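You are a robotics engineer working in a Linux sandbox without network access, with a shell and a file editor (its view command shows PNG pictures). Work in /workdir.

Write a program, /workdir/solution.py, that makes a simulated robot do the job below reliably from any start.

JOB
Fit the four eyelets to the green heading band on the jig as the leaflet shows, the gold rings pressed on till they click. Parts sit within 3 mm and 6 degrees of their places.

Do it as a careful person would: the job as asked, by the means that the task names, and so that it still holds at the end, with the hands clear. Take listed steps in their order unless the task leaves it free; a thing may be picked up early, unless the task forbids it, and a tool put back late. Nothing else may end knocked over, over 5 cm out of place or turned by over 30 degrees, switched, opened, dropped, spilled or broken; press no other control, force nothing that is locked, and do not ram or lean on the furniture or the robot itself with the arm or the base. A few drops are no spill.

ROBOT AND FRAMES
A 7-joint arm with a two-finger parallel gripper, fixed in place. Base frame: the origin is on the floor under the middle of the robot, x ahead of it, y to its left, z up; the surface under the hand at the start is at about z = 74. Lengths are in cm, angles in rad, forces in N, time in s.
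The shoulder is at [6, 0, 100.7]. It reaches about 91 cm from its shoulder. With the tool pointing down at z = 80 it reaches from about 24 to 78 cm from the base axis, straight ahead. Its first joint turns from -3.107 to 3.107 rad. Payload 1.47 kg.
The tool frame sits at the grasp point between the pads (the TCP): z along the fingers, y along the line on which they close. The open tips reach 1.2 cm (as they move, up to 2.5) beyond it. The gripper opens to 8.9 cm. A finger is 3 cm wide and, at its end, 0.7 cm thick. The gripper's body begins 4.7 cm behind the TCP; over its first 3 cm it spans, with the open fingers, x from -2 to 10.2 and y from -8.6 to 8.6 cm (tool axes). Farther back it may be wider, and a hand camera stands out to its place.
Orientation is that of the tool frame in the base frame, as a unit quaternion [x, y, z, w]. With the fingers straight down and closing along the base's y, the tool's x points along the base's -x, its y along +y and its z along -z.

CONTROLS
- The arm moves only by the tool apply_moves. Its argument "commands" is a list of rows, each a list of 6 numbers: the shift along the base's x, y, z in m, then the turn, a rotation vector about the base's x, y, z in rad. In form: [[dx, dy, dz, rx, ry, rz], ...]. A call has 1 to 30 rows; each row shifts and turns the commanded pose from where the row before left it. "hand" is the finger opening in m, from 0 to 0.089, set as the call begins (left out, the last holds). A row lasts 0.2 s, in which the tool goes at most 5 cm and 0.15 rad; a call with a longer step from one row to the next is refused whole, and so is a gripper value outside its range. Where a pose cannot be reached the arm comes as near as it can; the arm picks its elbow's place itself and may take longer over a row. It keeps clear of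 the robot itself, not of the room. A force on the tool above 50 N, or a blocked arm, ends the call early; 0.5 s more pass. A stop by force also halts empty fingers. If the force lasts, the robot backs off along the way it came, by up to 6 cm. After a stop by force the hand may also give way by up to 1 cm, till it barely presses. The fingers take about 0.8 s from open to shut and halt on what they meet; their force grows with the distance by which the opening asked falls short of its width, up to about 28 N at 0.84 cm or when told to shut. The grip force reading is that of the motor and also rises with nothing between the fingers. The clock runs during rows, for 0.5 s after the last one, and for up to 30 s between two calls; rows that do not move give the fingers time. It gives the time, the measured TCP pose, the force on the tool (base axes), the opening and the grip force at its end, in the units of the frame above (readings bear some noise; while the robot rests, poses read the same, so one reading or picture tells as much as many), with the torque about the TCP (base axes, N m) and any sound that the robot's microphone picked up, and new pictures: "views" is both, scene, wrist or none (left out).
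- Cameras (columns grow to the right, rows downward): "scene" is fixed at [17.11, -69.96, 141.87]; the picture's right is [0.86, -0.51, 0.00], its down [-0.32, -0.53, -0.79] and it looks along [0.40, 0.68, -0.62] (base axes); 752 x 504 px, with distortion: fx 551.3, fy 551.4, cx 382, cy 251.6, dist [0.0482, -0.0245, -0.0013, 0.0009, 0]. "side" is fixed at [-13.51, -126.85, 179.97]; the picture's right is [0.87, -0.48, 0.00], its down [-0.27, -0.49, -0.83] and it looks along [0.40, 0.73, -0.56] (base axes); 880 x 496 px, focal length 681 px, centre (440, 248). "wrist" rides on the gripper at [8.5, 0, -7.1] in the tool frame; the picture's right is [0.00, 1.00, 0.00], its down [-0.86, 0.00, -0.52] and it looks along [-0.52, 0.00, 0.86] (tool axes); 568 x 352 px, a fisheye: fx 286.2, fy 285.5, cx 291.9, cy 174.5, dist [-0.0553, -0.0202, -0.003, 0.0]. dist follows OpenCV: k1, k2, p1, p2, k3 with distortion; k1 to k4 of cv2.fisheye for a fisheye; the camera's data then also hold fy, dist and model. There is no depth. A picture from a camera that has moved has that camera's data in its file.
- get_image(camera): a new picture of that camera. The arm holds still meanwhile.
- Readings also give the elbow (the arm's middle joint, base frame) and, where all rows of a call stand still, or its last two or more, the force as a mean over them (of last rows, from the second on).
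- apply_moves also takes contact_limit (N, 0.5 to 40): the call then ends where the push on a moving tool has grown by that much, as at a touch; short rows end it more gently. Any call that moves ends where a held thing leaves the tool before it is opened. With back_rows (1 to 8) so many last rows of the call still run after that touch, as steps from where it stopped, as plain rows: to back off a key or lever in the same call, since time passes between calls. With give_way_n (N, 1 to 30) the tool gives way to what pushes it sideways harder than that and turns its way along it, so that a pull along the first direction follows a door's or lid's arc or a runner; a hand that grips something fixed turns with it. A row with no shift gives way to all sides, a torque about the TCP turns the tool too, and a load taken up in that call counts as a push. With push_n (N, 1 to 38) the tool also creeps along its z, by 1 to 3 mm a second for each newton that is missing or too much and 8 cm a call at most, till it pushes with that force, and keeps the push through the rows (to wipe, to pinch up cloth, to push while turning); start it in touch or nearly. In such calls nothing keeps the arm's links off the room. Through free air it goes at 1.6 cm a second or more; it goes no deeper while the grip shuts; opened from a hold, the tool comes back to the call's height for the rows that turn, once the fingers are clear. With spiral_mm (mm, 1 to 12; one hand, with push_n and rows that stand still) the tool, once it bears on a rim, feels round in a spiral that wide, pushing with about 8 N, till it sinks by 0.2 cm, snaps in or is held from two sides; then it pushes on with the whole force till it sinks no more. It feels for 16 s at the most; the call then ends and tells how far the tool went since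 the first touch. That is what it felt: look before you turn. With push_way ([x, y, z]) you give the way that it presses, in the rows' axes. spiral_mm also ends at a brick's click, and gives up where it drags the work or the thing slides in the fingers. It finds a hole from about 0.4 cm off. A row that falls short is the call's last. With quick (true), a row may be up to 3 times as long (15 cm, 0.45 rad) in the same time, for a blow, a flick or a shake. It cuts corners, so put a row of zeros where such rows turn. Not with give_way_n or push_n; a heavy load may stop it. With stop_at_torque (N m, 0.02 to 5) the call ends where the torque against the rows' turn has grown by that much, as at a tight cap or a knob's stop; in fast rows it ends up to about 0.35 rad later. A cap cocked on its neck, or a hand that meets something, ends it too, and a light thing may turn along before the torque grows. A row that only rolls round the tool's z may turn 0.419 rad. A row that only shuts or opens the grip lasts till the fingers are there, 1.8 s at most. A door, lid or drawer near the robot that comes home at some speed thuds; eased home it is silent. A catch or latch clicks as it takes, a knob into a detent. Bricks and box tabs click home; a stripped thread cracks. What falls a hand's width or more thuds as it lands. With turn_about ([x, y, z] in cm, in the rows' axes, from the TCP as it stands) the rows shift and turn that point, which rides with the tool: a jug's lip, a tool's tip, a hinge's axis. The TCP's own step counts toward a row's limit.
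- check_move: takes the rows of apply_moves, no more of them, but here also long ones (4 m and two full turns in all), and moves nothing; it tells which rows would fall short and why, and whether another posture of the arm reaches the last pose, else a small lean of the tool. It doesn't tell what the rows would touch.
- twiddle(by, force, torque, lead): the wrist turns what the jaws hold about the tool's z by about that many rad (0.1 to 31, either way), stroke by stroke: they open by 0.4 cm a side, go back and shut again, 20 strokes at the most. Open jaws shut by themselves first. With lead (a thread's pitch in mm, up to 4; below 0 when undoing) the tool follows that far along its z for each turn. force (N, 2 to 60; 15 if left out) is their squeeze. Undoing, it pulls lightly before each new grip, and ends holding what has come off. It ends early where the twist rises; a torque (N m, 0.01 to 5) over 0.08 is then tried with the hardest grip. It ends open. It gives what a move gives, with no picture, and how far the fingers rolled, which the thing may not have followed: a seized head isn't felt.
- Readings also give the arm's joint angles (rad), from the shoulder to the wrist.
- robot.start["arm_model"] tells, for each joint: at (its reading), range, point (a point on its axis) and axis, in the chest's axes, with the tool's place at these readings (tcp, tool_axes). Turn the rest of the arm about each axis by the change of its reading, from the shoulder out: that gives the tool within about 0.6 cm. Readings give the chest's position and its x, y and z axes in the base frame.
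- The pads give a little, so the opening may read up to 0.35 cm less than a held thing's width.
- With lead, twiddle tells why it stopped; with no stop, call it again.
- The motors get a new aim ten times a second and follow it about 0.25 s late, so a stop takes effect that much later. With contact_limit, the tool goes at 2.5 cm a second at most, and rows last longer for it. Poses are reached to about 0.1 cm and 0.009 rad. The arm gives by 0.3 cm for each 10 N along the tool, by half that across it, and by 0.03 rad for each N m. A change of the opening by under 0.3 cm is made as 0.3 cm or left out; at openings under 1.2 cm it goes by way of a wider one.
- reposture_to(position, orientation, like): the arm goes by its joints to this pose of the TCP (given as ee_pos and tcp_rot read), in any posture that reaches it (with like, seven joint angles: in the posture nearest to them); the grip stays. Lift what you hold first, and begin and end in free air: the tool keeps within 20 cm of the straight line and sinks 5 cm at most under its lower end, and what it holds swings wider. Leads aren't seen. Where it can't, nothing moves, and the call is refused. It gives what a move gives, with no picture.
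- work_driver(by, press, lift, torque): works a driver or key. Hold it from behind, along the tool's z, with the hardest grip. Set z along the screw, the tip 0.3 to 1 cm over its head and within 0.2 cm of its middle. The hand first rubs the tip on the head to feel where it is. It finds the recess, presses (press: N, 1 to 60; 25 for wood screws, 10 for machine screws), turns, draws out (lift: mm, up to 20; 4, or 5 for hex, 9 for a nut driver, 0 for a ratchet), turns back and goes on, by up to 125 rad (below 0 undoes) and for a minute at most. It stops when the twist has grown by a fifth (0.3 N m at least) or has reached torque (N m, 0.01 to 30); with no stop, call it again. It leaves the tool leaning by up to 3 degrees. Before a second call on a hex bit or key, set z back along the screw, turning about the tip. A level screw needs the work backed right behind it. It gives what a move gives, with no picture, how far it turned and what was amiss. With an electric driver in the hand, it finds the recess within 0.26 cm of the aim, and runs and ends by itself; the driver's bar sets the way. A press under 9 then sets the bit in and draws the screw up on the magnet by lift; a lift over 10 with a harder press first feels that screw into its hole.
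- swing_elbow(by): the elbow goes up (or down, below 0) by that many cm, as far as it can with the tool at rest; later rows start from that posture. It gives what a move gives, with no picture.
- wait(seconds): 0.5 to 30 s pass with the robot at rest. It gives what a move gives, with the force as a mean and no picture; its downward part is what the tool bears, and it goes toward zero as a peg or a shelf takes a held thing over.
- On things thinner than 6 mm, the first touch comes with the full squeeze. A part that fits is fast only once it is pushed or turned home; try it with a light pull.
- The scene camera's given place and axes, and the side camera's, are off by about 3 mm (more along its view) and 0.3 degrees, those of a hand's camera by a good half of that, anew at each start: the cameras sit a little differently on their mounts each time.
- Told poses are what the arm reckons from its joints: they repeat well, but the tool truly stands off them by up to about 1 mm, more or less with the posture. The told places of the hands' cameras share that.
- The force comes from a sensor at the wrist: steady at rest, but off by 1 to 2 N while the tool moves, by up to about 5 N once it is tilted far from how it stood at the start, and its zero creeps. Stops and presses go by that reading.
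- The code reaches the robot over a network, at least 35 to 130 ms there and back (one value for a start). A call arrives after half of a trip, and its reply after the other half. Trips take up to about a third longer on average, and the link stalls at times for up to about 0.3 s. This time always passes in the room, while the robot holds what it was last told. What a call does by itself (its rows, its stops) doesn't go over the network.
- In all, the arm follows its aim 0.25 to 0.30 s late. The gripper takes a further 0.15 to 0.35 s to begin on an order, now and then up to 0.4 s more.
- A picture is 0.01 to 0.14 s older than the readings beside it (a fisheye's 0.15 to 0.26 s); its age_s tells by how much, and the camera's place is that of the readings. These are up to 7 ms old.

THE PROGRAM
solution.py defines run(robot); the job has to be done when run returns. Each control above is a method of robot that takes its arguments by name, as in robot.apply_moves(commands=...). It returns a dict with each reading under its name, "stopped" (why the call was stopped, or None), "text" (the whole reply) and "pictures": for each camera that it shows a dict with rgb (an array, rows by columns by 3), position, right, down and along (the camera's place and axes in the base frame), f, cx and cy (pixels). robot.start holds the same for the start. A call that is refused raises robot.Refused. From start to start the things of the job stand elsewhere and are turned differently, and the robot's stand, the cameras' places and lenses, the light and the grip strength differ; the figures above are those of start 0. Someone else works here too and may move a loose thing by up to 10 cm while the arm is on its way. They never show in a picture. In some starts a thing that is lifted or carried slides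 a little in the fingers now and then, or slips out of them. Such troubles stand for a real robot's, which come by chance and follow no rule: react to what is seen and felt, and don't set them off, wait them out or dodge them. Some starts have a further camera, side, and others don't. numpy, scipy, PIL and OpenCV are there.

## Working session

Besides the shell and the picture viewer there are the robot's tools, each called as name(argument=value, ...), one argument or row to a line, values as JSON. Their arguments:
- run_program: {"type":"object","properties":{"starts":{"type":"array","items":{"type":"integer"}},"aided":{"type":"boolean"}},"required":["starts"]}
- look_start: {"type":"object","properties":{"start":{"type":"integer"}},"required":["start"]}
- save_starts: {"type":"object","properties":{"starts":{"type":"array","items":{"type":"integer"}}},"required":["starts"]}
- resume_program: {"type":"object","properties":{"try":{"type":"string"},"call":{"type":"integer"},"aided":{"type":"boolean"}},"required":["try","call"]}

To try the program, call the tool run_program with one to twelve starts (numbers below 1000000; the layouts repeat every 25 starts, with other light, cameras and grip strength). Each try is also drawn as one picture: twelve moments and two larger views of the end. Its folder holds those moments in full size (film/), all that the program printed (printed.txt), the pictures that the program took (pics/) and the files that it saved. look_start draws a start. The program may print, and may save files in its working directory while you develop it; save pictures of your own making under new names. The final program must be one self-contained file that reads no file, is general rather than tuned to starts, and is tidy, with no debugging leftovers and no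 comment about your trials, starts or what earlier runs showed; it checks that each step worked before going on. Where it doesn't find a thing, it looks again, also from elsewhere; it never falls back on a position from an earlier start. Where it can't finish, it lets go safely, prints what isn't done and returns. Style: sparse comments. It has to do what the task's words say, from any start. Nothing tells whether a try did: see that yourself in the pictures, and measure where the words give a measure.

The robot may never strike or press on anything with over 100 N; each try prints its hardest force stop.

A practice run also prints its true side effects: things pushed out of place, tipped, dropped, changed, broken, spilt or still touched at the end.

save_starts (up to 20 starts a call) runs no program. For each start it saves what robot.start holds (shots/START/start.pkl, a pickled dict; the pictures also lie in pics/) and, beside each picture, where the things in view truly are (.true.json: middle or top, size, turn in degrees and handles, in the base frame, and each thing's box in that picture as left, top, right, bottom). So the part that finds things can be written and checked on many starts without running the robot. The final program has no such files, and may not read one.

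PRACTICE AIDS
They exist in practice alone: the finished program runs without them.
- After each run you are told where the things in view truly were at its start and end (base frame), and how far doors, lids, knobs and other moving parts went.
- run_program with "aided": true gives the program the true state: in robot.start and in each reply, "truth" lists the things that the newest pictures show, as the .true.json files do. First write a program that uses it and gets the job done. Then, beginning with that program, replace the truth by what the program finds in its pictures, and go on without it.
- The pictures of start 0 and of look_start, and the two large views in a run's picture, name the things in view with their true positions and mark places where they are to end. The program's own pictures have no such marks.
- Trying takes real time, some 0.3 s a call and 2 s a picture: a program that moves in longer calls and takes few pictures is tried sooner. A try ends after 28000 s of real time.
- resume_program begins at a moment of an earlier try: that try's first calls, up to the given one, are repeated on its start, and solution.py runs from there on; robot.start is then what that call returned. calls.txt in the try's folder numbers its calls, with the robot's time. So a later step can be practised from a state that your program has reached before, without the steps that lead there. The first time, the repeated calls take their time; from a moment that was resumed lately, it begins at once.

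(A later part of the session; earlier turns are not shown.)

View /workdir/tmp/m.png

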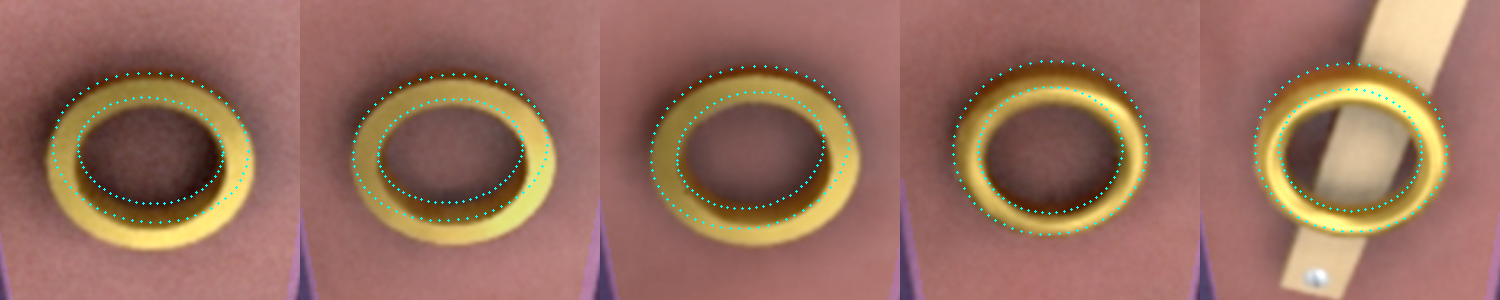

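```bash
cd /workdir && ls && cat build.sh exp.sh lg.sh && wc -l src/*.py debug.py && cat src/a_head.py src/b_view.py
```

```text
__pycache__
base.py
build.sh
cam0.py
debug.py
dev.py
exp.sh
lg.sh
mont.py
pics
runs
shots
solution.py
src
start0
sub.py
tmp
cd /workdir; cat src/*.py > solution.py; [ "$1" = clean ] || cat debug.py >> solution.py; python3 -m py_compile solution.py
cd /workdir; cat src/*.py > solution.py; cat "$1" >> solution.py; python3 -m py_compile solution.py
# lg.sh run t0 t1 [width]
grep -v "fit_level\|loose_rings\|plan_grip\|bear_down" /workdir/runs/$1/log.txt | awk -v a=$2 -v b=$3 '$1>=a && $1<=b' | sed 's/stopped in row \([0-9]*\): the force on the tool changed[^|]*/touch\1 /; s/  */ /g; s/\[ /[/g; s/ \]/]/g' | cut -c1-${4:-200}
  111 src/a_head.py
   99 src/b_view.py
  165 src/c_fit.py
  138 src/d_search.py
  173 src/e_arm.py
  521 src/f_job.py
   67 debug.py
 1274 total
"""Fit four eyelets to the heading band: collars on the pegs, band over them, gold rings pressed on."""
from dataclasses import dataclass, replace
from itertools import product

import cv2
import numpy as np
from scipy import ndimage
from scipy.spatial.transform import Rotation

# Lengths in cm. A part's frame lies in the middle of its underside, z along its axis.
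UP = np.array([0.0, 0.0, 1.0])
TABLE_Z = 74.0
STATIONS = (-15.0, -5.0, 5.0, 15.0)
JIG_SIZE = (46.0, 8.6, 1.5)
BAND_SIZE = (40.0, 6.0, 0.36)
LEAFLET_SIZE = (19.3, 42.0, 26.5)
SLAT_H, REST_H = 0.9, 1.6
RING_R, BARREL_R, BORE_R = 2.25, 1.5, 1.24
FLANGE_H, COLLAR_H, GOLD_H, PEG_H = 0.39, 1.36, 0.8, 1.05
FULL_OPEN = 8.85


# ---------------------------------------------------------------- geometry

def turn(rotvec):
    return Rotation.from_rotvec(rotvec).as_matrix()


def rotvec(R):
    return Rotation.from_matrix(R).as_rotvec()


def norm(v):
    return np.linalg.norm(v, axis=-1)


def wrap(angle, period=2 * np.pi):
    return (angle + period / 2) % period - period / 2


def aligning(a, b):
    """The shortest rotation that takes the direction a to b."""
    axis = np.cross(a, b)
    return turn(axis / (norm(axis) + 1e-12) * np.arctan2(norm(axis), np.dot(a, b)))


def tool_axes(heading, lean=0.0):
    """Fingers down, the camera's side towards heading, the tips leaning that way."""
    return turn(UP * heading) @ turn([0, -lean, 0]) @ np.diag([1.0, -1.0, -1.0])


def tip_reach(opening):
    """How far the finger tips stand beyond the TCP."""
    return float(np.interp(opening, [0, 1.5, 3, 4.5, 6, 7, 8.9], [2.44, 2.48, 2.46, 2.35, 2.11, 1.88, 1.22]))


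def circle(count):
    angles = np.linspace(0, 2 * np.pi, count, endpoint=False)
    return np.stack([np.cos(angles), np.sin(angles), 0 * angles], -1)


def lattice(*axes):
    return np.stack(np.meshgrid(*axes, indexing="ij"), -1).astype(float)


def box_points(low, high, step):
    axes = [np.linspace(a, b, int(np.ceil(abs(b - a) / step)) + 1) for a, b in zip(low, high)]
    return lattice(*axes).reshape(-1, 3)


@dataclass(eq=False)
class Pose:
    R: np.ndarray
    p: np.ndarray

    def __call__(self, points):
        return np.asarray(points, float) @ self.R.T + self.p

    def __matmul__(self, other):
        return Pose(self.R @ other.R, self(other.p))

    def inv(self):
        return Pose(self.R.T, -self.R.T @ self.p)

    def shifted(self, by):
        return Pose(self.R, self.p + by)

    def angle_to(self, other):
        return np.arccos(np.clip(((self.R * other.R).sum() - 1) / 2, -1, 1))

    @property
    def axis(self):
        return self.R[:, 2]

    @property
    def heading(self):
        return np.arctan2(self.R[1, 0], self.R[0, 0])

    @property
    def tilt(self):
        return np.arccos(np.clip(self.R[2, 2], -1, 1))


def level(p, heading=0.0):
    return Pose(turn(UP * heading), np.array(p, float))


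def tool_pose(reply):
    return Pose(Rotation.from_quat(reply["tcp_rot"]).as_matrix(), np.array(reply["ee_pos"], float))


# ---------------------------------------------------------------- pictures

def ramp(value, low, high):
    return np.clip((value - low) / (high - low), 0, 1)


def white_balance(rgb):
    """Gains that make the red table top read (1, 0.61, 0.58) and grey things neutral."""
    pixels = cv2.blur(np.asarray(rgb, np.float32), (5, 5)).reshape(-1, 3) + 1
    r, g, b = pixels.T
    red = (r > 45) & (g < 0.7 * r) & (b > 0.72 * g)
    if red.sum() < 500:
        return np.array([1, 1.07, 1.18]) / 125
    return np.array([1, 0.61, 0.58]) / np.median(pixels[red], axis=0)


class View:
    """A picture with its camera and soft colour classes."""

    def __init__(self, picture, gains=None, mount=None, reply=None):
        u, _, vt = np.linalg.svd(np.array([picture["right"], picture["down"], picture["along"]], float).T)
        self.pose = Pose(u @ vt, np.array(picture["position"], float))
        if mount is not None:
            self.pose = self.pose @ mount
        self.focal = np.array([picture["f"], picture.get("fy", picture["f"])])
        self.centre = np.array([picture["cx"], picture["cy"]])
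        self.dist = np.array(picture.get("dist", np.zeros(5)), float)
        self.fisheye = picture.get("model") == "fisheye"
        raw = np.asarray(picture["rgb"], np.float32)
        gains = white_balance(raw) if gains is None else gains
        self.rgb = cv2.GaussianBlur(raw * gains.astype(np.float32), (0, 0), 0.7)
        self.clear = np.ones(raw.shape[:2], np.float32)
        if reply is not None:
            self.mask_hand(tool_pose(reply), reply["grip_width"])
        self.classify(ramp(cv2.blur(raw.min(axis=2), (3, 3)), 205, 230))

    def classify(self, glare):
        r, g, b = np.moveaxis(self.rgb, -1, 0)
        top = self.rgb.max(axis=2) + 0.03
        pale = ramp((top - 0.03 - self.rgb.min(axis=2)) / top, 0.36, 0.12)
        yellow, green = (g - b) / top, (g - r) / top
        self.maps = {
            "grey": np.maximum(pale, glare),
            "white": np.maximum(pale * ramp(top, 0.5, 0.8) * ramp(green, 0.2, 0.1), glare),
            "dark": ramp(r, 0.95, 0.3),
            "peg": ramp(top, 0.8, 0.55) * pale,
            "green": ramp(green, -0.1, 0.25),
            "gold": ramp(b / top, 0.52, 0.3) * ramp((r - g) / top, -0.1, 0.05) * ramp(top, 0.1, 0.25),
            "wood": ramp(yellow, 0.1, 0.18) * ramp((r - g) / top, 0.0, 0.08),
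            "table": ramp(yellow, 0.18, 0.1) * ramp((r - g) / top, 0.15, 0.27),
        }

    def mask_hand(self, tool, opening):
        tip, half = tip_reach(opening), opening / 2
        for side in (-1, 1):
            for low, high in (((-1.6, half - 0.08, -4.5), (1.6, half + 0.95, tip + 0.1)),
                              ((-1.6, half, -4.5), (1.6, half + 1.6, tip - 1.4)),
                              ((-1.8, half + 0.5, -5.5), (1.8, half + 4.5, tip - 4.0))):
                outline = self.project(tool(box_points(low, high, 1.0) * [1, side, 1]))
                cv2.fillConvexPoly(self.clear, cv2.convexHull(outline.round().astype(np.int32)), 0)
        rows, cols = np.indices(self.clear.shape)
        self.clear[np.hypot(cols - self.centre[0], rows - self.centre[1]) > 0.95 * self.focal[0]] = 0
        self.clear[rows > self.centre[1] + 0.53 * self.focal[1]] = 0

    def project(self, points):
        x, y, z = np.moveaxis((np.asarray(points, float) - self.pose.p) @ self.pose.R, -1, 0)
        k = self.dist
        if self.fisheye:
            off = np.hypot(x, y) + 1e-9
            t = np.minimum(np.arctan2(off, z), 1.3)
            scale = t * np.polyval([k[3], k[2], k[1], k[0], 1], t * t) / off
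            flat = np.stack([x * scale, y * scale], -1)
        else:
            x, y = (np.clip(v / np.maximum(z, 1e-3), -1, 1) for v in (x, y))
            r2 = x * x + y * y
            scale = np.polyval([k[4], k[1], k[0], 1], r2)
            flat = np.stack([x * scale + 2 * k[2] * x * y + k[3] * (r2 + 2 * x * x),
                             y * scale + 2 * k[3] * x * y + k[2] * (r2 + 2 * y * y)], -1)
        return flat * self.focal + self.centre

    @staticmethod
    def sample(image, pixels):
        return ndimage.map_coordinates(image, [pixels[..., 1], pixels[..., 0]], order=1)

    def without(self, pieces):
        """The clear part of the picture, less these convex pieces and a margin round them."""
        mask = np.ones_like(self.clear)
        for piece in self.project(pieces):
            cv2.fillConvexPoly(mask, cv2.convexHull(piece.astype(np.int32)), 0)
        return cv2.erode(mask, np.ones((9, 9))) * self.clear

    def sees(self, points):
        return self.sample(self.clear, self.project(points)) > 0.99

    def share(self, colour, points):
        """How much each point looks like that colour; 0 where it is hidden."""
        return self.sample(self.maps[colour] * self.clear, self.project(points))
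```

```bash
cd /workdir && cat src/c_fit.py src/d_search.py
```

```text
# ---------------------------------------------------------------- outline fitting

def section(r0, r1, h0, h1):
    return [(r0, h0), (r1, h0), (r1, h1), (r0, h1)]


class Shape:
    """Convex (radius, height) sections spun about z and repeated along x."""

    def __init__(self, colour, sections, sides=("outer", "inner"), creases=(), stations=(0.0,)):
        self.colour, self.sides, self.creases, self.stations = colour, sides, creases, stations
        self.sections = [np.array(s, float) for s in sections]
        self.height = max(s[:, 1].max() for s in self.sections)

    def overturned(self):
        sections = [[(r, self.height - h) for r, h in corners[::-1]] for corners in self.sections]
        return Shape(self.colour, sections, self.sides, self.creases)

    def lowest(self, pose):
        return pose.p[2] + (np.vstack(self.sections) @ [-np.sin(pose.tilt), pose.axis[2]]).min()

    def contains(self, points):
        r, h = np.hypot(points[..., 0], points[..., 1]), points[..., 2]
        inside = np.zeros(r.shape, bool)
        for corners in self.sections:
            edges = np.roll(corners, -1, 0) - corners
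            inside |= np.all([e[0] * (h - c[1]) >= e[1] * (r - c[0]) for c, e in zip(corners, edges)], axis=0)
        return inside

    def outline(self, eye):
        """Points of the edges seen from eye, their outward normals, and which lie on the silhouette."""
        radial, found = circle(60), []
        for station in self.stations:
            middle = np.array([station, 0, 0])
            local = eye - middle
            flat_eye = np.stack([radial @ local, np.full(len(radial), local[2])], -1)
            curves = [(radial * r + UP * h, -radial + 0.5 * UP, False) for r, h in self.creases]
            for corners in self.sections:
                rays = corners - flat_eye[:, None]
                bearing = np.arctan2(rays[..., 0], np.abs(rays[..., 1]))
                for side in self.sides:
                    sign = 1 if side == "outer" else -1
                    pick = (sign * bearing).argmax(axis=1)
                    ray = rays[np.arange(len(rays)), pick]
                    ray *= sign * np.sign(local[2]) / norm(ray)[:, None]
                    curves.append((radial * corners[pick, :1] + UP * corners[pick, 1:],
                                   UP * ray[:, :1] - radial * ray[:, 1:], True))
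            for points, normals, silhouette in curves:
                sight = (local - points) / norm(local - points)[:, None]
                steps = np.arange(-3.5 if silhouette else 0.1, 3.5, 0.1)[:, None, None]
                free = ~self.contains(points + 0.05 * normals + steps * sight).any(axis=0)
                found.append((points[free] + middle, normals[free], np.full(free.sum(), silhouette)))
        return [np.concatenate(column) for column in zip(*found)]


COLLAR = Shape("grey", [[(1.3, 0), (RING_R, 0), (RING_R, FLANGE_H), (BORE_R, FLANGE_H), (BORE_R, 0.06)],
                        [(BORE_R, FLANGE_H), (BARREL_R, FLANGE_H), (BARREL_R, 1.15), (1.45, COLLAR_H),
                         (BORE_R, COLLAR_H)]], creases=[(BORE_R, COLLAR_H)])
FLANGE = Shape("grey", COLLAR.sections, sides=("outer",))
GOLD = Shape("gold", [[(1.68, 0), (RING_R, 0), (RING_R, 0.46), (2.2, 0.63), (2.08, 0.755), (1.91, GOLD_H),
                       (1.75, GOLD_H), (1.65, 0.77), (1.58, 0.7), (1.55, 0.6), (1.55, 0.13)]])
RIM = Shape("white", [section(BORE_R, BARREL_R, COLLAR_H - 0.02, COLLAR_H)], sides=("inner",))
PEG_SECTION = [(0, 0), (1.19, 0), (1.19, 0.72), (0.87, PEG_H), (0, PEG_H)]
PEG = Shape("dark", [PEG_SECTION], sides=("outer",))
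JIG = Shape("dark", [PEG_SECTION], sides=("outer",), stations=STATIONS)
BAND = Shape("green", [section(1.64, 2.6, 0, BAND_SIZE[2])], sides=("inner",), stations=STATIONS)


def match_edges(shape, view, pose, reach):
    """Model points, picture normals, found edges and weights. Reach 0 asks for the finest search."""
    points, normals, silhouette = shape.outline(pose.inv()(view.pose.p))
    pixels = view.project(pose(points))
    middles = np.array(shape.stations)[np.abs(points[:, :1] - shape.stations).argmin(axis=1)]
    tangents = np.cross(UP, points - middles[:, None] * [1, 0, 0])
    across = (view.project(pose(points + 0.01 * tangents)) - pixels)[:, ::-1] * [1, -1]
    outward = view.project(pose(points + 0.01 * normals)) - pixels
    across *= (np.sign((across * outward).sum(axis=1)) / (norm(across) + 1e-9))[:, None]
    keep = (view.sample(view.clear, pixels) > 0.99) & (silhouette | (reach == 0))
    points, pixels, across, silhouette = points[keep], pixels[keep], across[keep], silhouette[keep]

    offsets = np.arange(-(reach or 2) - 1, (reach or 2) + 1.1, 0.5)
    line = pixels[:, None] + offsets[:, None] * across[:, None]
    if reach:
        profile = view.sample(view.maps[shape.colour], line)
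        slope = (profile[:, :-4] - profile[:, 4:]) / 0.4
    else:
        profile = np.stack([view.sample(view.rgb[..., c], line) for c in range(3)], -1)
        slope = norm(profile[:, :-4] - profile[:, 4:]) / 0.25
    clear = view.sample(view.clear, line) > 0.99
    slope = slope * (clear[:, :-4] & clear[:, 4:])
    offsets = offsets[2:-2]
    best = (slope * (1 - 0.3 * bool(reach) * (offsets / offsets[-1]) ** 2)).argmax(axis=1)
    inner, rows = np.clip(best, 1, len(offsets) - 2), np.arange(len(best))
    before, peak, after = (slope[rows, inner + k] for k in (-1, 0, 1))
    shift = offsets[inner] + np.clip(0.25 * (after - before) / (np.abs(2 * peak - before - after) + 1e-6), -0.3, 0.3)
    weight = ramp(peak, 0.15, 1.0) * (best == inner) * (before > 0) * (after > 0)
    return points, across, pixels + shift[:, None] * across, weight


@dataclass(eq=False)
class Fit:
    shape: Shape
    pose: Pose
    values: np.ndarray
    quality: float   # the share of the outline that lies on the colour's border
    accuracy: float  # the share of all edges that are met to a fraction of a pixel


def fit_outline(shape, views, place, spread, reaches=(8, 5, 3, 3, 0, 0), start=None):
    """Adjust the values of place(values, view), each expected within its spread of 0, to the pictures."""
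    spread = np.array(spread, float)
    values = np.zeros(len(spread)) if start is None else np.array(start, float)

    def misses(matches, trial):
        return np.concatenate([((view.project(place(trial, view)(points)) - edges) * across).sum(axis=1)
                               for view, (points, across, edges, _) in zip(views, matches)])

    for reach in reaches:
        matches = [match_edges(shape, view, place(values, view), reach) for view in views]
        strength = np.concatenate([m[3] for m in matches])
        miss = misses(matches, values)
        slopes = np.stack([misses(matches, values + d) - miss for d in np.diag(spread * 1e-3)], -1) * 1e3
        step, noise = np.zeros(len(spread)), max(1.0, reach)
        for width in (2.0, 1.0, 0.5, 0.4):
            weight = strength / (1 + ((miss + slopes @ step) / (width * noise)) ** 2) / noise ** 2
            step = -np.linalg.solve(slopes.T * weight @ slopes + np.eye(len(spread)),
                                    slopes.T * weight @ miss + values / spread)
        values = values + step * spread
    scores = []
    for reach, near, far in ((4, 0.8, 2.2), (reaches[-1], 0.2, 1.2)):
        matches = [match_edges(shape, view, place(values, view), reach) for view in views]
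        hits = ramp(np.concatenate([m[3] for m in matches]), 0, 0.3) * ramp(abs(misses(matches, values)), far, near)
        scores.append(hits.sum() / max(len(hits), 25))
    return Fit(shape, place(values, views[-1]), values, *scores)


def fit_free(shape, views, guess, shift=(1, 1, 1), twist=(0.3, 0.3, 1e-4), **options):
    """Fit a pose near guess; shift and twist give the freedom along and about the base's axes."""
    def place(values, _):
        return Pose(turn(values[3:]) @ guess.R, guess.p + values[:3])
    return fit_outline(shape, views, place, [*shift, *twist], **options)


def fit_level(shape, views, guess, shift=1.0, rise=1e-3, spin=1e-4, **options):
    return fit_free(shape, views, guess, (shift, shift, rise), (1e-4, 1e-4, spin), **options)


def best_of(fits, doubt=lambda fit: 0):
    return max(fits, key=lambda fit: fit.accuracy + 0.5 * fit.quality - doubt(fit))


def calibrate(views, jig):
    """The jig's pose and the error of the hand camera's mount, from several views of the pegs."""
    def unpack(v):
        return level(jig.p + v[:3], jig.heading + v[3]), Pose(turn(v[7:]), v[4:7])

    def place(values, view):
        pose, mount = unpack(values)
        return view.pose @ mount.inv() @ view.pose.inv() @ pose

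    spread = [1, 1, 0.01, 0.05] + [0.3] * 3 + [0.005] * 3
    fit = fit_outline(JIG, views, place, spread, reaches=(12, 8, 5, 3, 0, 0))
    return (*unpack(fit.values), fit.quality)


# ---------------------------------------------------------------- searching the table

CELL = 0.4
GRID = lattice(np.arange(15, 112, CELL), np.arange(-90, 90, CELL))


def at_height(xy, z):
    return np.concatenate([xy[..., :2], np.full(xy.shape[:-1] + (1,), z)], -1)


def plan_view(views, colour, z):
    """A colour's map on the level z, as the mean over the views that show each place."""
    points = at_height(GRID, z)
    seen = sum(view.sees(points).astype(int) for view in views)
    return (sum(view.share(colour, points) for view in views) / np.maximum(seen, 1)).astype(np.float32)


def mean_over(image, mask):
    return cv2.filter2D(image, -1, (mask / mask.sum()).astype(np.float32), borderType=cv2.BORDER_CONSTANT)


def find_pattern(score_map, headings, z):
    """The level pose at which score_map(x, y), given a stencil in the thing's own axes, peaks."""
    stencil = lattice(*[np.arange(-66, 67) * CELL] * 2)
    best, pose = -np.inf, None
    for heading in headings:
        score = score_map(*np.moveaxis(stencil @ turn(UP * heading)[:2, :2], -1, 0))
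        if score.max() > best:
            best, pose = score.max(), level([*GRID.reshape(-1, 2)[score.argmax()], z], heading)
    return pose, best


def station_distance(x, y):
    return np.min([np.hypot(x - station, y) for station in STATIONS], axis=0)


def find_jig(views):
    z = TABLE_Z + JIG_SIZE[2]
    pegs, wood = (plan_view(views, colour, z + 0.5) for colour in ("peg", "wood"))

    def score_map(x, y):
        off = station_distance(x, y)
        return mean_over(pegs, off < 1.1) * mean_over(wood, (off > 2) & (abs(x) < 22) & (abs(y) < 3.5))

    pose, score = find_pattern(score_map, np.radians(np.arange(0, 180, 2)), z)
    return pose if score > 0.25 else None


def find_band(views, z):
    green = plan_view(views, "green", z)

    def score_map(x, y):
        off = station_distance(x, y)
        cloth = (off > 1.8) & (abs(x) < 19.8) & (abs(y) < 2.8)
        around = (abs(x) < 22) & (abs(y) < 5) & ((abs(x) > 20.4) | (abs(y) > 3.4))
        return mean_over(green, cloth) - mean_over(green, around) - 0.5 * mean_over(green, off < 1.4)

    pose, score = find_pattern(score_map, np.radians(np.arange(0, 180, 2)), z)
    return pose if score > 0.45 else None


def find_leaflet(views, z):
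    """The middle of the leaflet's foot, with x pointing into it."""
    white = plan_view(views, "white", z)

    def score_map(x, y):
        beyond = abs(y) - LEAFLET_SIZE[1] / 2
        behind, before = abs(x - 1.3) < 1, abs(x + 1.3) < 1
        return (mean_over(white, behind & (beyond < 0)) - mean_over(white, before & (beyond < 0))
                - 0.7 * mean_over(white, behind & (abs(beyond - 2.5) < 2)))

    pose, score = find_pattern(score_map, np.radians(np.arange(-50, 51, 2)), z)
    return pose if score > 0.5 else None


def find_table(views, z):
    """The outline of the table top, as a convex polygon."""
    red = np.max([plan_view([view], "table", z) for view in views], axis=0) > 0.8
    labels, count = ndimage.label(ndimage.binary_opening(red, iterations=3))
    if not count:
        return None
    top = GRID[labels == 1 + np.bincount(labels.ravel())[1:].argmax()]
    return cv2.convexHull(top.astype(np.float32))[:, 0].astype(float)


def find_rings(view, colour, z, least):
    """Places that look like a ring of that colour, the clearest first."""
    x, y = np.moveaxis(lattice(*[np.arange(-14, 15) * CELL] * 2), -1, 0)
    radius, sector = np.hypot(x, y), np.round(np.arctan2(y, x) / np.pi * 3) % 6
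    image = plan_view([view], colour, z)
    ring, around = (np.sort([mean_over(image, band & (sector == k)) for k in range(6)], axis=0)
                    for band in (abs(radius - 1.8) < 0.45, abs(radius - 4.3) < 1))
    score = ring[:5].mean(axis=0) - around[3:].mean(axis=0)
    peaks = (score == ndimage.maximum_filter(score, 13)) & (score > least)
    return at_height(GRID[peaks], z)[np.argsort(-score[peaks])]


class Room:
    """What the hand has to keep clear of."""

    def __init__(self):
        self.table_z, self.outline, self.leaflet, self.jig = TABLE_Z, None, None, None

    def inside_table(self, points):
        if self.outline is None:
            return np.full(points.shape[:-1], 100.0)
        edges = np.roll(self.outline, -1, 0) - self.outline
        inward = edges[:, ::-1] * [-1, 1] / norm(edges)[:, None]
        return (points[..., :2] @ inward.T - (inward * self.outline).sum(axis=1)).min(axis=-1)

    def off_leaflet(self, points):
        if self.leaflet is None:
            return np.full(points.shape[:-1], 100.0)
        x, y, z = np.moveaxis(self.leaflet.inv()(points), -1, 0)
        depth, width, height = LEAFLET_SIZE
        face = (z * depth - x * height) / np.hypot(depth, height)
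        return np.max([face, abs(y) - width / 2, z - height, x - depth], axis=0)

    def clearance(self, points):
        """The least distance to the leaflet and to the walls, which may stand just past the table."""
        return min(self.off_leaflet(points).min(), self.inside_table(points).min() + 2)

    def heights(self, points, views, covers):
        """The height of what lies under each point; covers blank out the part to be gripped."""
        total, count = np.zeros(points.shape[:-1]), np.zeros(points.shape[:-1])
        for view, cover in zip(views, covers):
            layers = []
            for colour, height in (("green", REST_H + 0.6), ("gold", 1.7), ("white", 1.4), ("wood", SLAT_H)):
                pixels = view.project(at_height(points, self.table_z + height))
                shown = view.sample(cover, pixels)
                layers.append(height * shown * ramp(view.sample(view.maps[colour], pixels), 0.3, 0.7))
            total, count = total + np.max(layers, axis=0), count + shown
        heights = self.table_z + total / np.maximum(count, 1)
        x, y, _ = np.moveaxis(self.jig.inv()(points), -1, 0)
        board = (abs(x) < JIG_SIZE[0] / 2) & (abs(y) < JIG_SIZE[1] / 2)
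        return np.maximum(heights, board * (self.jig.p[2] + PEG_H * (station_distance(x, y) < BORE_R)))
```

```bash
cd /workdir && cat src/e_arm.py debug.py dev.py sub.py
```

```text
# ---------------------------------------------------------------- the arm

class Mishap(Exception):
    """A step went wrong and may be tried again."""


def mirrored(points):
    return np.vstack([points, points * [1, -1, 1]])


def finger_points(width, opening, margin=0.0):
    """The lower ends of the fingers, swept from the opening to the width."""
    tip = tip_reach(width)
    return mirrored(np.vstack([
        box_points((-1.5 - margin, width / 2, tip), (1.5 + margin, opening / 2 + 0.7 + margin, tip), 0.45),
        box_points((-1.5, width / 2, tip - 3), (1.5, opening / 2 + 1.4, tip - 1.5), 1.5)]))


def body_points(opening):
    """The links, the camera and the wrist."""
    return np.vstack([box_points((-2, -opening / 2 - 4.2, -7.7), (2, opening / 2 + 4.2, -3), 4),
                      box_points((2, -2.5, -11), (10.5, 2.5, -4.7), 4),
                      box_points((10.5, -2.5, -11), (12, 2.5, -7), 5),
                      box_points((-4, -5, -15), (4, 5, -10), 5),
                      box_points((-5, -5, -28), (5, 5, -16), 6)])


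def hand_points(opening):
    return np.vstack([body_points(opening), finger_points(opening, opening)])


def row(shift, twist=(0, 0, 0)):
    return [*(float(v) / 100 for v in shift), *map(float, twist)]


class Arm:
    STILL = row((0, 0, 0))

    def __init__(self, robot):
        self.robot, self.reply, self.clicks = robot, robot.start, 0
        self.aim = self.tool
        model = robot.start["arm_model"]
        joints = np.array(model["point"], float)
        self.shoulder = robot.start["chest position"] + joints[1] @ np.array(robot.start["chest axes"])
        self.span = norm(joints[3] - joints[1]) + norm(joints[5] - joints[3])
        hand = model["tcp"] - joints[5]
        self.hand_length = abs(hand @ model["axis"][6])
        self.wrist_offset = np.sqrt(max(hand @ hand - self.hand_length ** 2, 0))

    @property
    def tool(self):
        return tool_pose(self.reply)

    @property
    def opening(self):
        return self.reply["grip_width"]

    @property
    def push(self):
        return self.reply["wrist_force"][2]

    @property
    def twisted(self):
        """Whether the elbow or the wrist has wandered sideways, which costs reach."""
        joints = self.reply["joint angles"]
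        return max(abs(joints[2]), abs(joints[4])) > 0.6

    def bearing(self, point):
        return np.arctan2(point[1] - self.shoulder[1], point[0] - self.shoulder[0])

    def ahead(self, bearing, distance, z):
        return at_height(self.shoulder + turn(UP * bearing) @ [distance, 0, 0], z)

    def spin(self, tool):
        """The tool's turn about its own axis, 0 with the camera facing away from the shoulder."""
        upright = Pose(aligning(tool.axis, -UP) @ tool.R, tool.p)
        return wrap(upright.heading - self.bearing(tool.p))

    def spare_reach(self, tool):
        way = tool([0, 0, -self.hand_length]) - self.shoulder
        along = way @ tool.axis
        return self.span - np.hypot(along, norm(way - along * tool.axis) - self.wrist_offset)

    def between(self, start, goal, step):
        """Poses from start to goal, turning the way that keeps the last joint in its range."""
        first = self.spin(start)
        if abs(first) > 2.5:
            first = wrap(first + self.reply["joint angles"][6]) - self.reply["joint angles"][6]
        ends = np.array([[*pose.p, *rotvec(aligning(-UP, pose.axis)), spin + self.bearing(pose.p)]
                         for pose, spin in ((start, first), (goal, self.spin(goal)))])
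        way = ends[1] - ends[0]
        count = int(max(norm(way[:3]) / step, (norm(way[3:6]) + abs(way[6])) / 0.13)) + 1
        return [Pose(turn(v[3:6]) @ tool_axes(v[6]), v[:3]) for v in np.linspace(*ends, count + 1)[1:]]

    def send(self, rows, opening=None, **options):
        if opening is not None:
            options["hand"] = opening / 100
        self.reply = self.robot.apply_moves(commands=rows, **options)
        self.clicks += any(sound in str(self.reply.get("heard")) for sound in ("snap", "click"))
        return self.reply["stopped"]

    def move(self, *goals, step=4.0, **options):
        """Go through the goals; gives the reason for an early stop, if there was one."""
        poses = [self.aim]
        for goal in goals:
            poses += self.between(poses[-1], goal, step) + [goal]
        rows = [row(b.p - a.p, rotvec(b.R @ a.R.T)) for a, b in zip(poses, poses[1:])]
        stopped = None
        while rows and not stopped:
            stopped, rows = self.send(rows[:30], **options), rows[30:]
            if "out of reach" in self.reply["text"]:
                break
        # Rows count from the commanded pose, which the readings give only roughly: average them.
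        shift, twist = self.tool.p - poses[-1].p, rotvec(self.tool.R @ poses[-1].R.T)
        share = 1.0 if stopped or norm(shift) > 0.3 or norm(twist) > 0.03 else 0.5
        self.aim = Pose(turn(share * twist) @ poses[-1].R, poses[-1].p + share * shift)
        return stopped

    def is_at(self, goal, distance, angle):
        return norm(self.tool.p - goal.p) < distance and self.tool.angle_to(goal) < angle

    def go(self, *goals, **options):
        stopped = self.move(*goals, **options)
        if not stopped and not self.is_at(goals[-1], 0.3, 0.03) and self.is_at(goals[-1], 3, 0.3):
            stopped = self.feel(goals[-1], 6, 0.5)
        if stopped or not self.is_at(goals[-1], 0.6, 0.06):
            raise Mishap(stopped or "a pose was out of reach")

    def settle(self, goal):
        """Go there slowly and exactly."""
        for _ in range(3):
            self.go(goal, step=0.4, contact_limit=6)
            if self.is_at(Pose(goal.R, at_height(goal.p, self.tool.p[2])), 0.06, 0.007):
                break

    def feel(self, goal, force=4.0, step=0.15):
        """Go towards the goal till something is touched."""
        return self.move(goal, step=step, contact_limit=force)

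    def rise(self, by, step=0.7):
        goal = self.tool.shifted(UP * by)
        if self.move(goal, step=step):
            self.move(goal, step=step)

    def untwist(self):
        tool = self.tool
        self.reply = self.robot.reposture_to(
            position=tool.p.tolist(), orientation=Rotation.from_matrix(tool.R).as_quat().tolist(),
            like=[float(self.bearing(tool.p)), 0.1, 0, 2.1, 0, 1.1, 0])
        self.aim = self.tool

    def set_opening(self, opening):
        self.send([self.STILL] * 2, opening)

    def press(self, force, **options):
        self.send([self.STILL] * 6, push_n=force, push_way=[0, 0, -1], **options)
        self.aim = self.tool

    def bear_down(self, upright, by):
        """Push that much deeper. The arm bends outwards under load, so steer against the sideways force."""
        shift = turn(UP * self.bearing(upright.p)) @ [-0.3 * by, 0, -by]
        shift[:2] += 0.02 * np.array(self.reply["wrist_force"][:2])
        twist = 0.5 * rotvec(upright.R @ self.tool.R.T)
        stopped = self.send([row(shift / 2, twist / 2)] * 2)
        self.aim = self.tool if stopped else Pose(turn(twist) @ self.aim.R, self.aim.p + shift)
        return stopped

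    def ease_off(self):
        for _ in range(3):
            if self.push > 4:
                self.press(1, give_way_n=1.5)



import time as _t
np.set_printoptions(precision=2, suppress=True, linewidth=200)
_LOG=open('log.txt','w'); _J=[]; _S=[]
def _f(x):
    if isinstance(x,Pose): return f'P{x.p} ax{x.axis} h{x.heading:.2f}'
    if isinstance(x,Fit): return f'F({_f(x.pose)} {_f(x.shape)} v{x.values} q{x.quality:.2f} a{x.accuracy:.2f})'
    if isinstance(x,Part): return x.name
    if isinstance(x,Shape): return ([k for k,v in globals().items() if v is x]+['OVERTURNED'])[0]
    if isinstance(x,dict): return str({k:sorted(v) for k,v in x.items()})
    if isinstance(x,View): return f'V{getattr(x,"n","")}'
    if isinstance(x,(list,tuple)): return '['+', '.join(map(_f,x[:4]))+']' if len(x)<8 else '[..]'
    if isinstance(x,float): return f'{x:.2f}'
    if isinstance(x,(Job,Arm)): return ''
    return str(x)[:60]
def _log(*a): print(f'{_J[0].arm.reply["time_s"]:6.1f}',*a,file=_LOG,flush=True)
def _wrap(cls,name,args=True,extra=None):
    fn=getattr(cls,name)
    def w(*a,**k):
        try: r=fn(*a,**k)
        except Exception as e:
            _log(name,'RAISED',repr(e)[:150])
            if name in('advance','approach_ring'): _S.append(f'{_J[0].arm.reply["time_s"]:.0f}s '+('SLIP' if 'left the tool' in str(e) else str(e)[:45]))
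            raise
        if name in('turn_over','put_band_back','untwist'): _S.append(f'{_J[0].arm.reply["time_s"]:.0f}s {name}')
        _log(name,*(map(_f,a) if args else []),k if args and k else '','->',_f(r),extra(*a) if extra else ''); return r
    setattr(cls,name,w)
_st=lambda a,*_:f'| {a.reply["ee_pos"]} F{a.reply["wrist_force"]} w{a.opening} g{a.reply["grip_force"]} {a.reply.get("heard","")}'
for n in ('feel','press','set_opening','bear_down','untwist'): _wrap(Arm,n,True,_st)
for n in ('advance','lay_band','put_band_back','measure_ring','inspect','press_home','let_go','loose_rings','turn_over','bare_place'):
    if hasattr(Job,n): _wrap(Job,n)
_wrap(Job,'plan_grip',False); _wrap(Job,'approach_ring',False)
_wrap(Job,'put_onto',True,lambda j,t,*_:f'h={j.height_over(t):.2f} J{j.arm.reply["joint angles"]}')
_wrap(Job,'grip',False,lambda j,*_:f'J{j.arm.reply["joint angles"]}')
_wrap(Job,'check_hold',True,lambda j,*_:_f(j.hold)+f' w{j.arm.opening} last {_f(_LAST[0])}')
_wrap(Job,'survey',True,lambda j:f'jig {_f(j.room.jig)} leaf {_f(j.room.leaflet)} mount {j.mount.p} table {j.room.outline.min(0)} {j.room.outline.max(0)}')
_LAST=[None]; _fo=fit_outline
def fit_outline(*a,**k):
    _LAST[0]=_fo(*a,**k); return _LAST[0]
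_fl=fit_level
def fit_level(*a,**k):
    r=_fl(*a,**k); _log('    fit_level',_f(a[0]),_f(a[1]),r.values[:3],f'{r.quality:.2f}'); return r
import pickle as _pk
_lk=Job.look; _N=[0]; _META=[]
def _look(self,camera='wrist'):
    v=_lk(self,camera); _N[0]+=1; v.n=f'{_N[0]}{camera[:2]}'
    _META.append(dict(n=_N[0],camera=camera,reply={k:x for k,x in self.arm.reply.items() if k in('ee_pos','tcp_rot','grip_width','time_s')},gains=self.gains,mount=self.mount and (self.mount.R,self.mount.p)))
    return v
Job.look=_look
_send=Arm.send
def _snd(self,rows,opening=None,**o):
    f0=self.reply['wrist_force'][2]; r=_send(self,rows,opening,**o)
    if self.reply.get('heard'): _S.append(f'{self.reply["heard"]}{f0:.0f}')
    if (r and 'contact_limit' not in o) or self.reply.get('heard'): _log('   STOP/HEARD',r,_st(self))
    if 'out of reach' in self.reply['text']: _log('   SHORT',self.reply['text'].split('out of reach')[1][30:160].split(chr(10))[0],self.reply['joint angles'],_st(self))
    return r
Arm.send=_snd
_init=Job.__init__
def _i(self,r): _init(self,r); _J.append(self)
Job.__init__=_i
_run=run
def run(robot):
    t=_t.process_time()
    try: _run(robot)
    finally:
        _pk.dump(_META,open('meta.pkl','wb')); print('; '.join(_S)[:420],f'cpu {_t.process_time()-t:.0f}')
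import glob, json, numpy as np, cv2, time, pickle, os, sys
from PIL import Image
np.set_printoptions(precision=3,suppress=True,linewidth=200)
open('/workdir/tmp/lib.py','w').write(''.join(open(f).read() for f in sorted(glob.glob('/workdir/src/*.py'))))
sys.path.insert(0,'/workdir/tmp')
import lib
from lib import *
from cam0 import loadpic
a_=np.arctan2(0.5177,0.8556)
CAM=Pose(np.array([[0,1,0],[-np.cos(a_),0,-np.sin(a_)],[-np.sin(a_),0,np.cos(a_)]]).T,np.array([8.54,0,-6.98]))
def wview(stem,w,gains=None,mount=None):
    pic=loadpic(stem); v=View(pic,gains)
    T=v.pose@CAM.inv()
    v=View(pic,gains,mount,dict(ee_pos=T.p,tcp_rot=Rotation.from_matrix(T.R).as_quat(),grip_width=w)); v.tool=T
    return v
def draw(view,items,half=65,size=390,text='',at=None):
    c=view.project(items[0][1].p+0.6*items[0][1].axis if at is None else at); s=size/(2*half)
    M=np.array([[s,0,size/2-s*c[0]],[0,s,size/2-s*c[1]]])
    im=(np.clip(view.rgb/1.5,0,1)**0.8*255); im[...,2]+=40*(view.clear<1)
    im=cv2.warpAffine(np.clip(im,0,255).astype(np.uint8),M,(size,size),flags=cv2.INTER_CUBIC)
    for sh,pose in items:
        pts,ac,ed,w=match_edges(sh,view,pose,0)
        for p in view.project(pose(pts)): cv2.circle(im,tuple(((p-c)*s+size/2).round().astype(int).tolist()),1,(0,255,255),-1)
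    cv2.putText(im,text,(3,14),0,0.45,(255,255,0))
    return im
def sheet(ims,cols,out='/workdir/tmp/m.png'):
    ims=list(ims)
    while len(ims)%cols: ims.append(ims[0]*0)
    Image.fromarray(np.vstack([np.hstack(ims[i:i+cols]) for i in range(0,len(ims),cols)])).save(out)
def dataset(s):
    D=pickle.load(open(f'/workdir/runs/007_start{s}/data.pkl','rb'))
    G=white_balance(D[0][2]['pictures']['wrist']['rgb'])
    V=[View(r['pictures']['wrist'],G,None,r) for t,i,r in D if t=='cal']
    jig,mount,q=calibrate(V,level(D[1][1],np.pi/2))
    out=[]
    for t,i,r in D[1:]:
        v=View(r['pictures']['wrist'],G,mount,r); v.tool=tool_pose(r); v.reply=r; out.append((t,i,v))
    return jig,mount,q,out
def runview(run,n):
    """View number n (as in log.txt) of a run"""
    d=glob.glob(f'/workdir/runs/{run}')[0]
    M=pickle.load(open(d+'/meta.pkl','rb')); m=M[n-1]
    fs=sorted((f[:-4] for f in glob.glob(d+'/pics/*.png') if not os.path.basename(f).startswith('000')),key=lambda f:int(os.path.basename(f).split('_')[0]))
    pic=loadpic(fs[n-1]); assert fs[n-1].endswith(m['camera']),(fs[n-1],m)
    v=View(pic,m['gains'],m['mount'] and Pose(*m['mount']),m['reply']) if m['camera']=='wrist' else View(pic)
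    v.tool=tool_pose(m['reply']); v.reply=m['reply']; v.file=fs[n-1]+'.png'; v.raw=pic['rgb']
    return v
def show(run,ns,cols=3,scale=0.8):
    ims=[]
    for n in ns:
        v=runview(run,n); im=cv2.resize(v.raw,(int(568*scale),int(352*scale)),interpolation=cv2.INTER_AREA)
        cv2.putText(im,f'{n} t={v.reply["time_s"]}',(3,14),0,0.45,(255,255,0)); ims.append(im)
    sheet(ims,cols)
import re
def fakejob(run,n):
    d=glob.glob(f'/workdir/runs/{run}')[0]; s=int(d.split('start')[1])
    class R: start=pickle.load(open(f'/workdir/shots/{s%25}/start.pkl','rb'))
    job=Job(R); v=runview(run,n)
    job.arm.reply=dict(R.start,**v.reply); job.arm.aim=job.arm.tool
    l=[l for l in open(d+'/log.txt') if ' survey ' in l and 'jig' in l][-1]
    g=re.findall(r'P\[([^]]*)\] ax\[[^]]*\] h(\S+)',l)
    job.room.jig,job.room.leaflet=[level(np.array(a.split(),float),float(h)) for a,h in g]
    job.room.table_z=job.room.jig.p[2]-1.5
    return job
def sub(p,*pairs):
    s=open(p).read()
    for a,b in pairs:
        assert a in s,(p,a); s=s.replace(a,b)
    open(p,'w').write(s)
```

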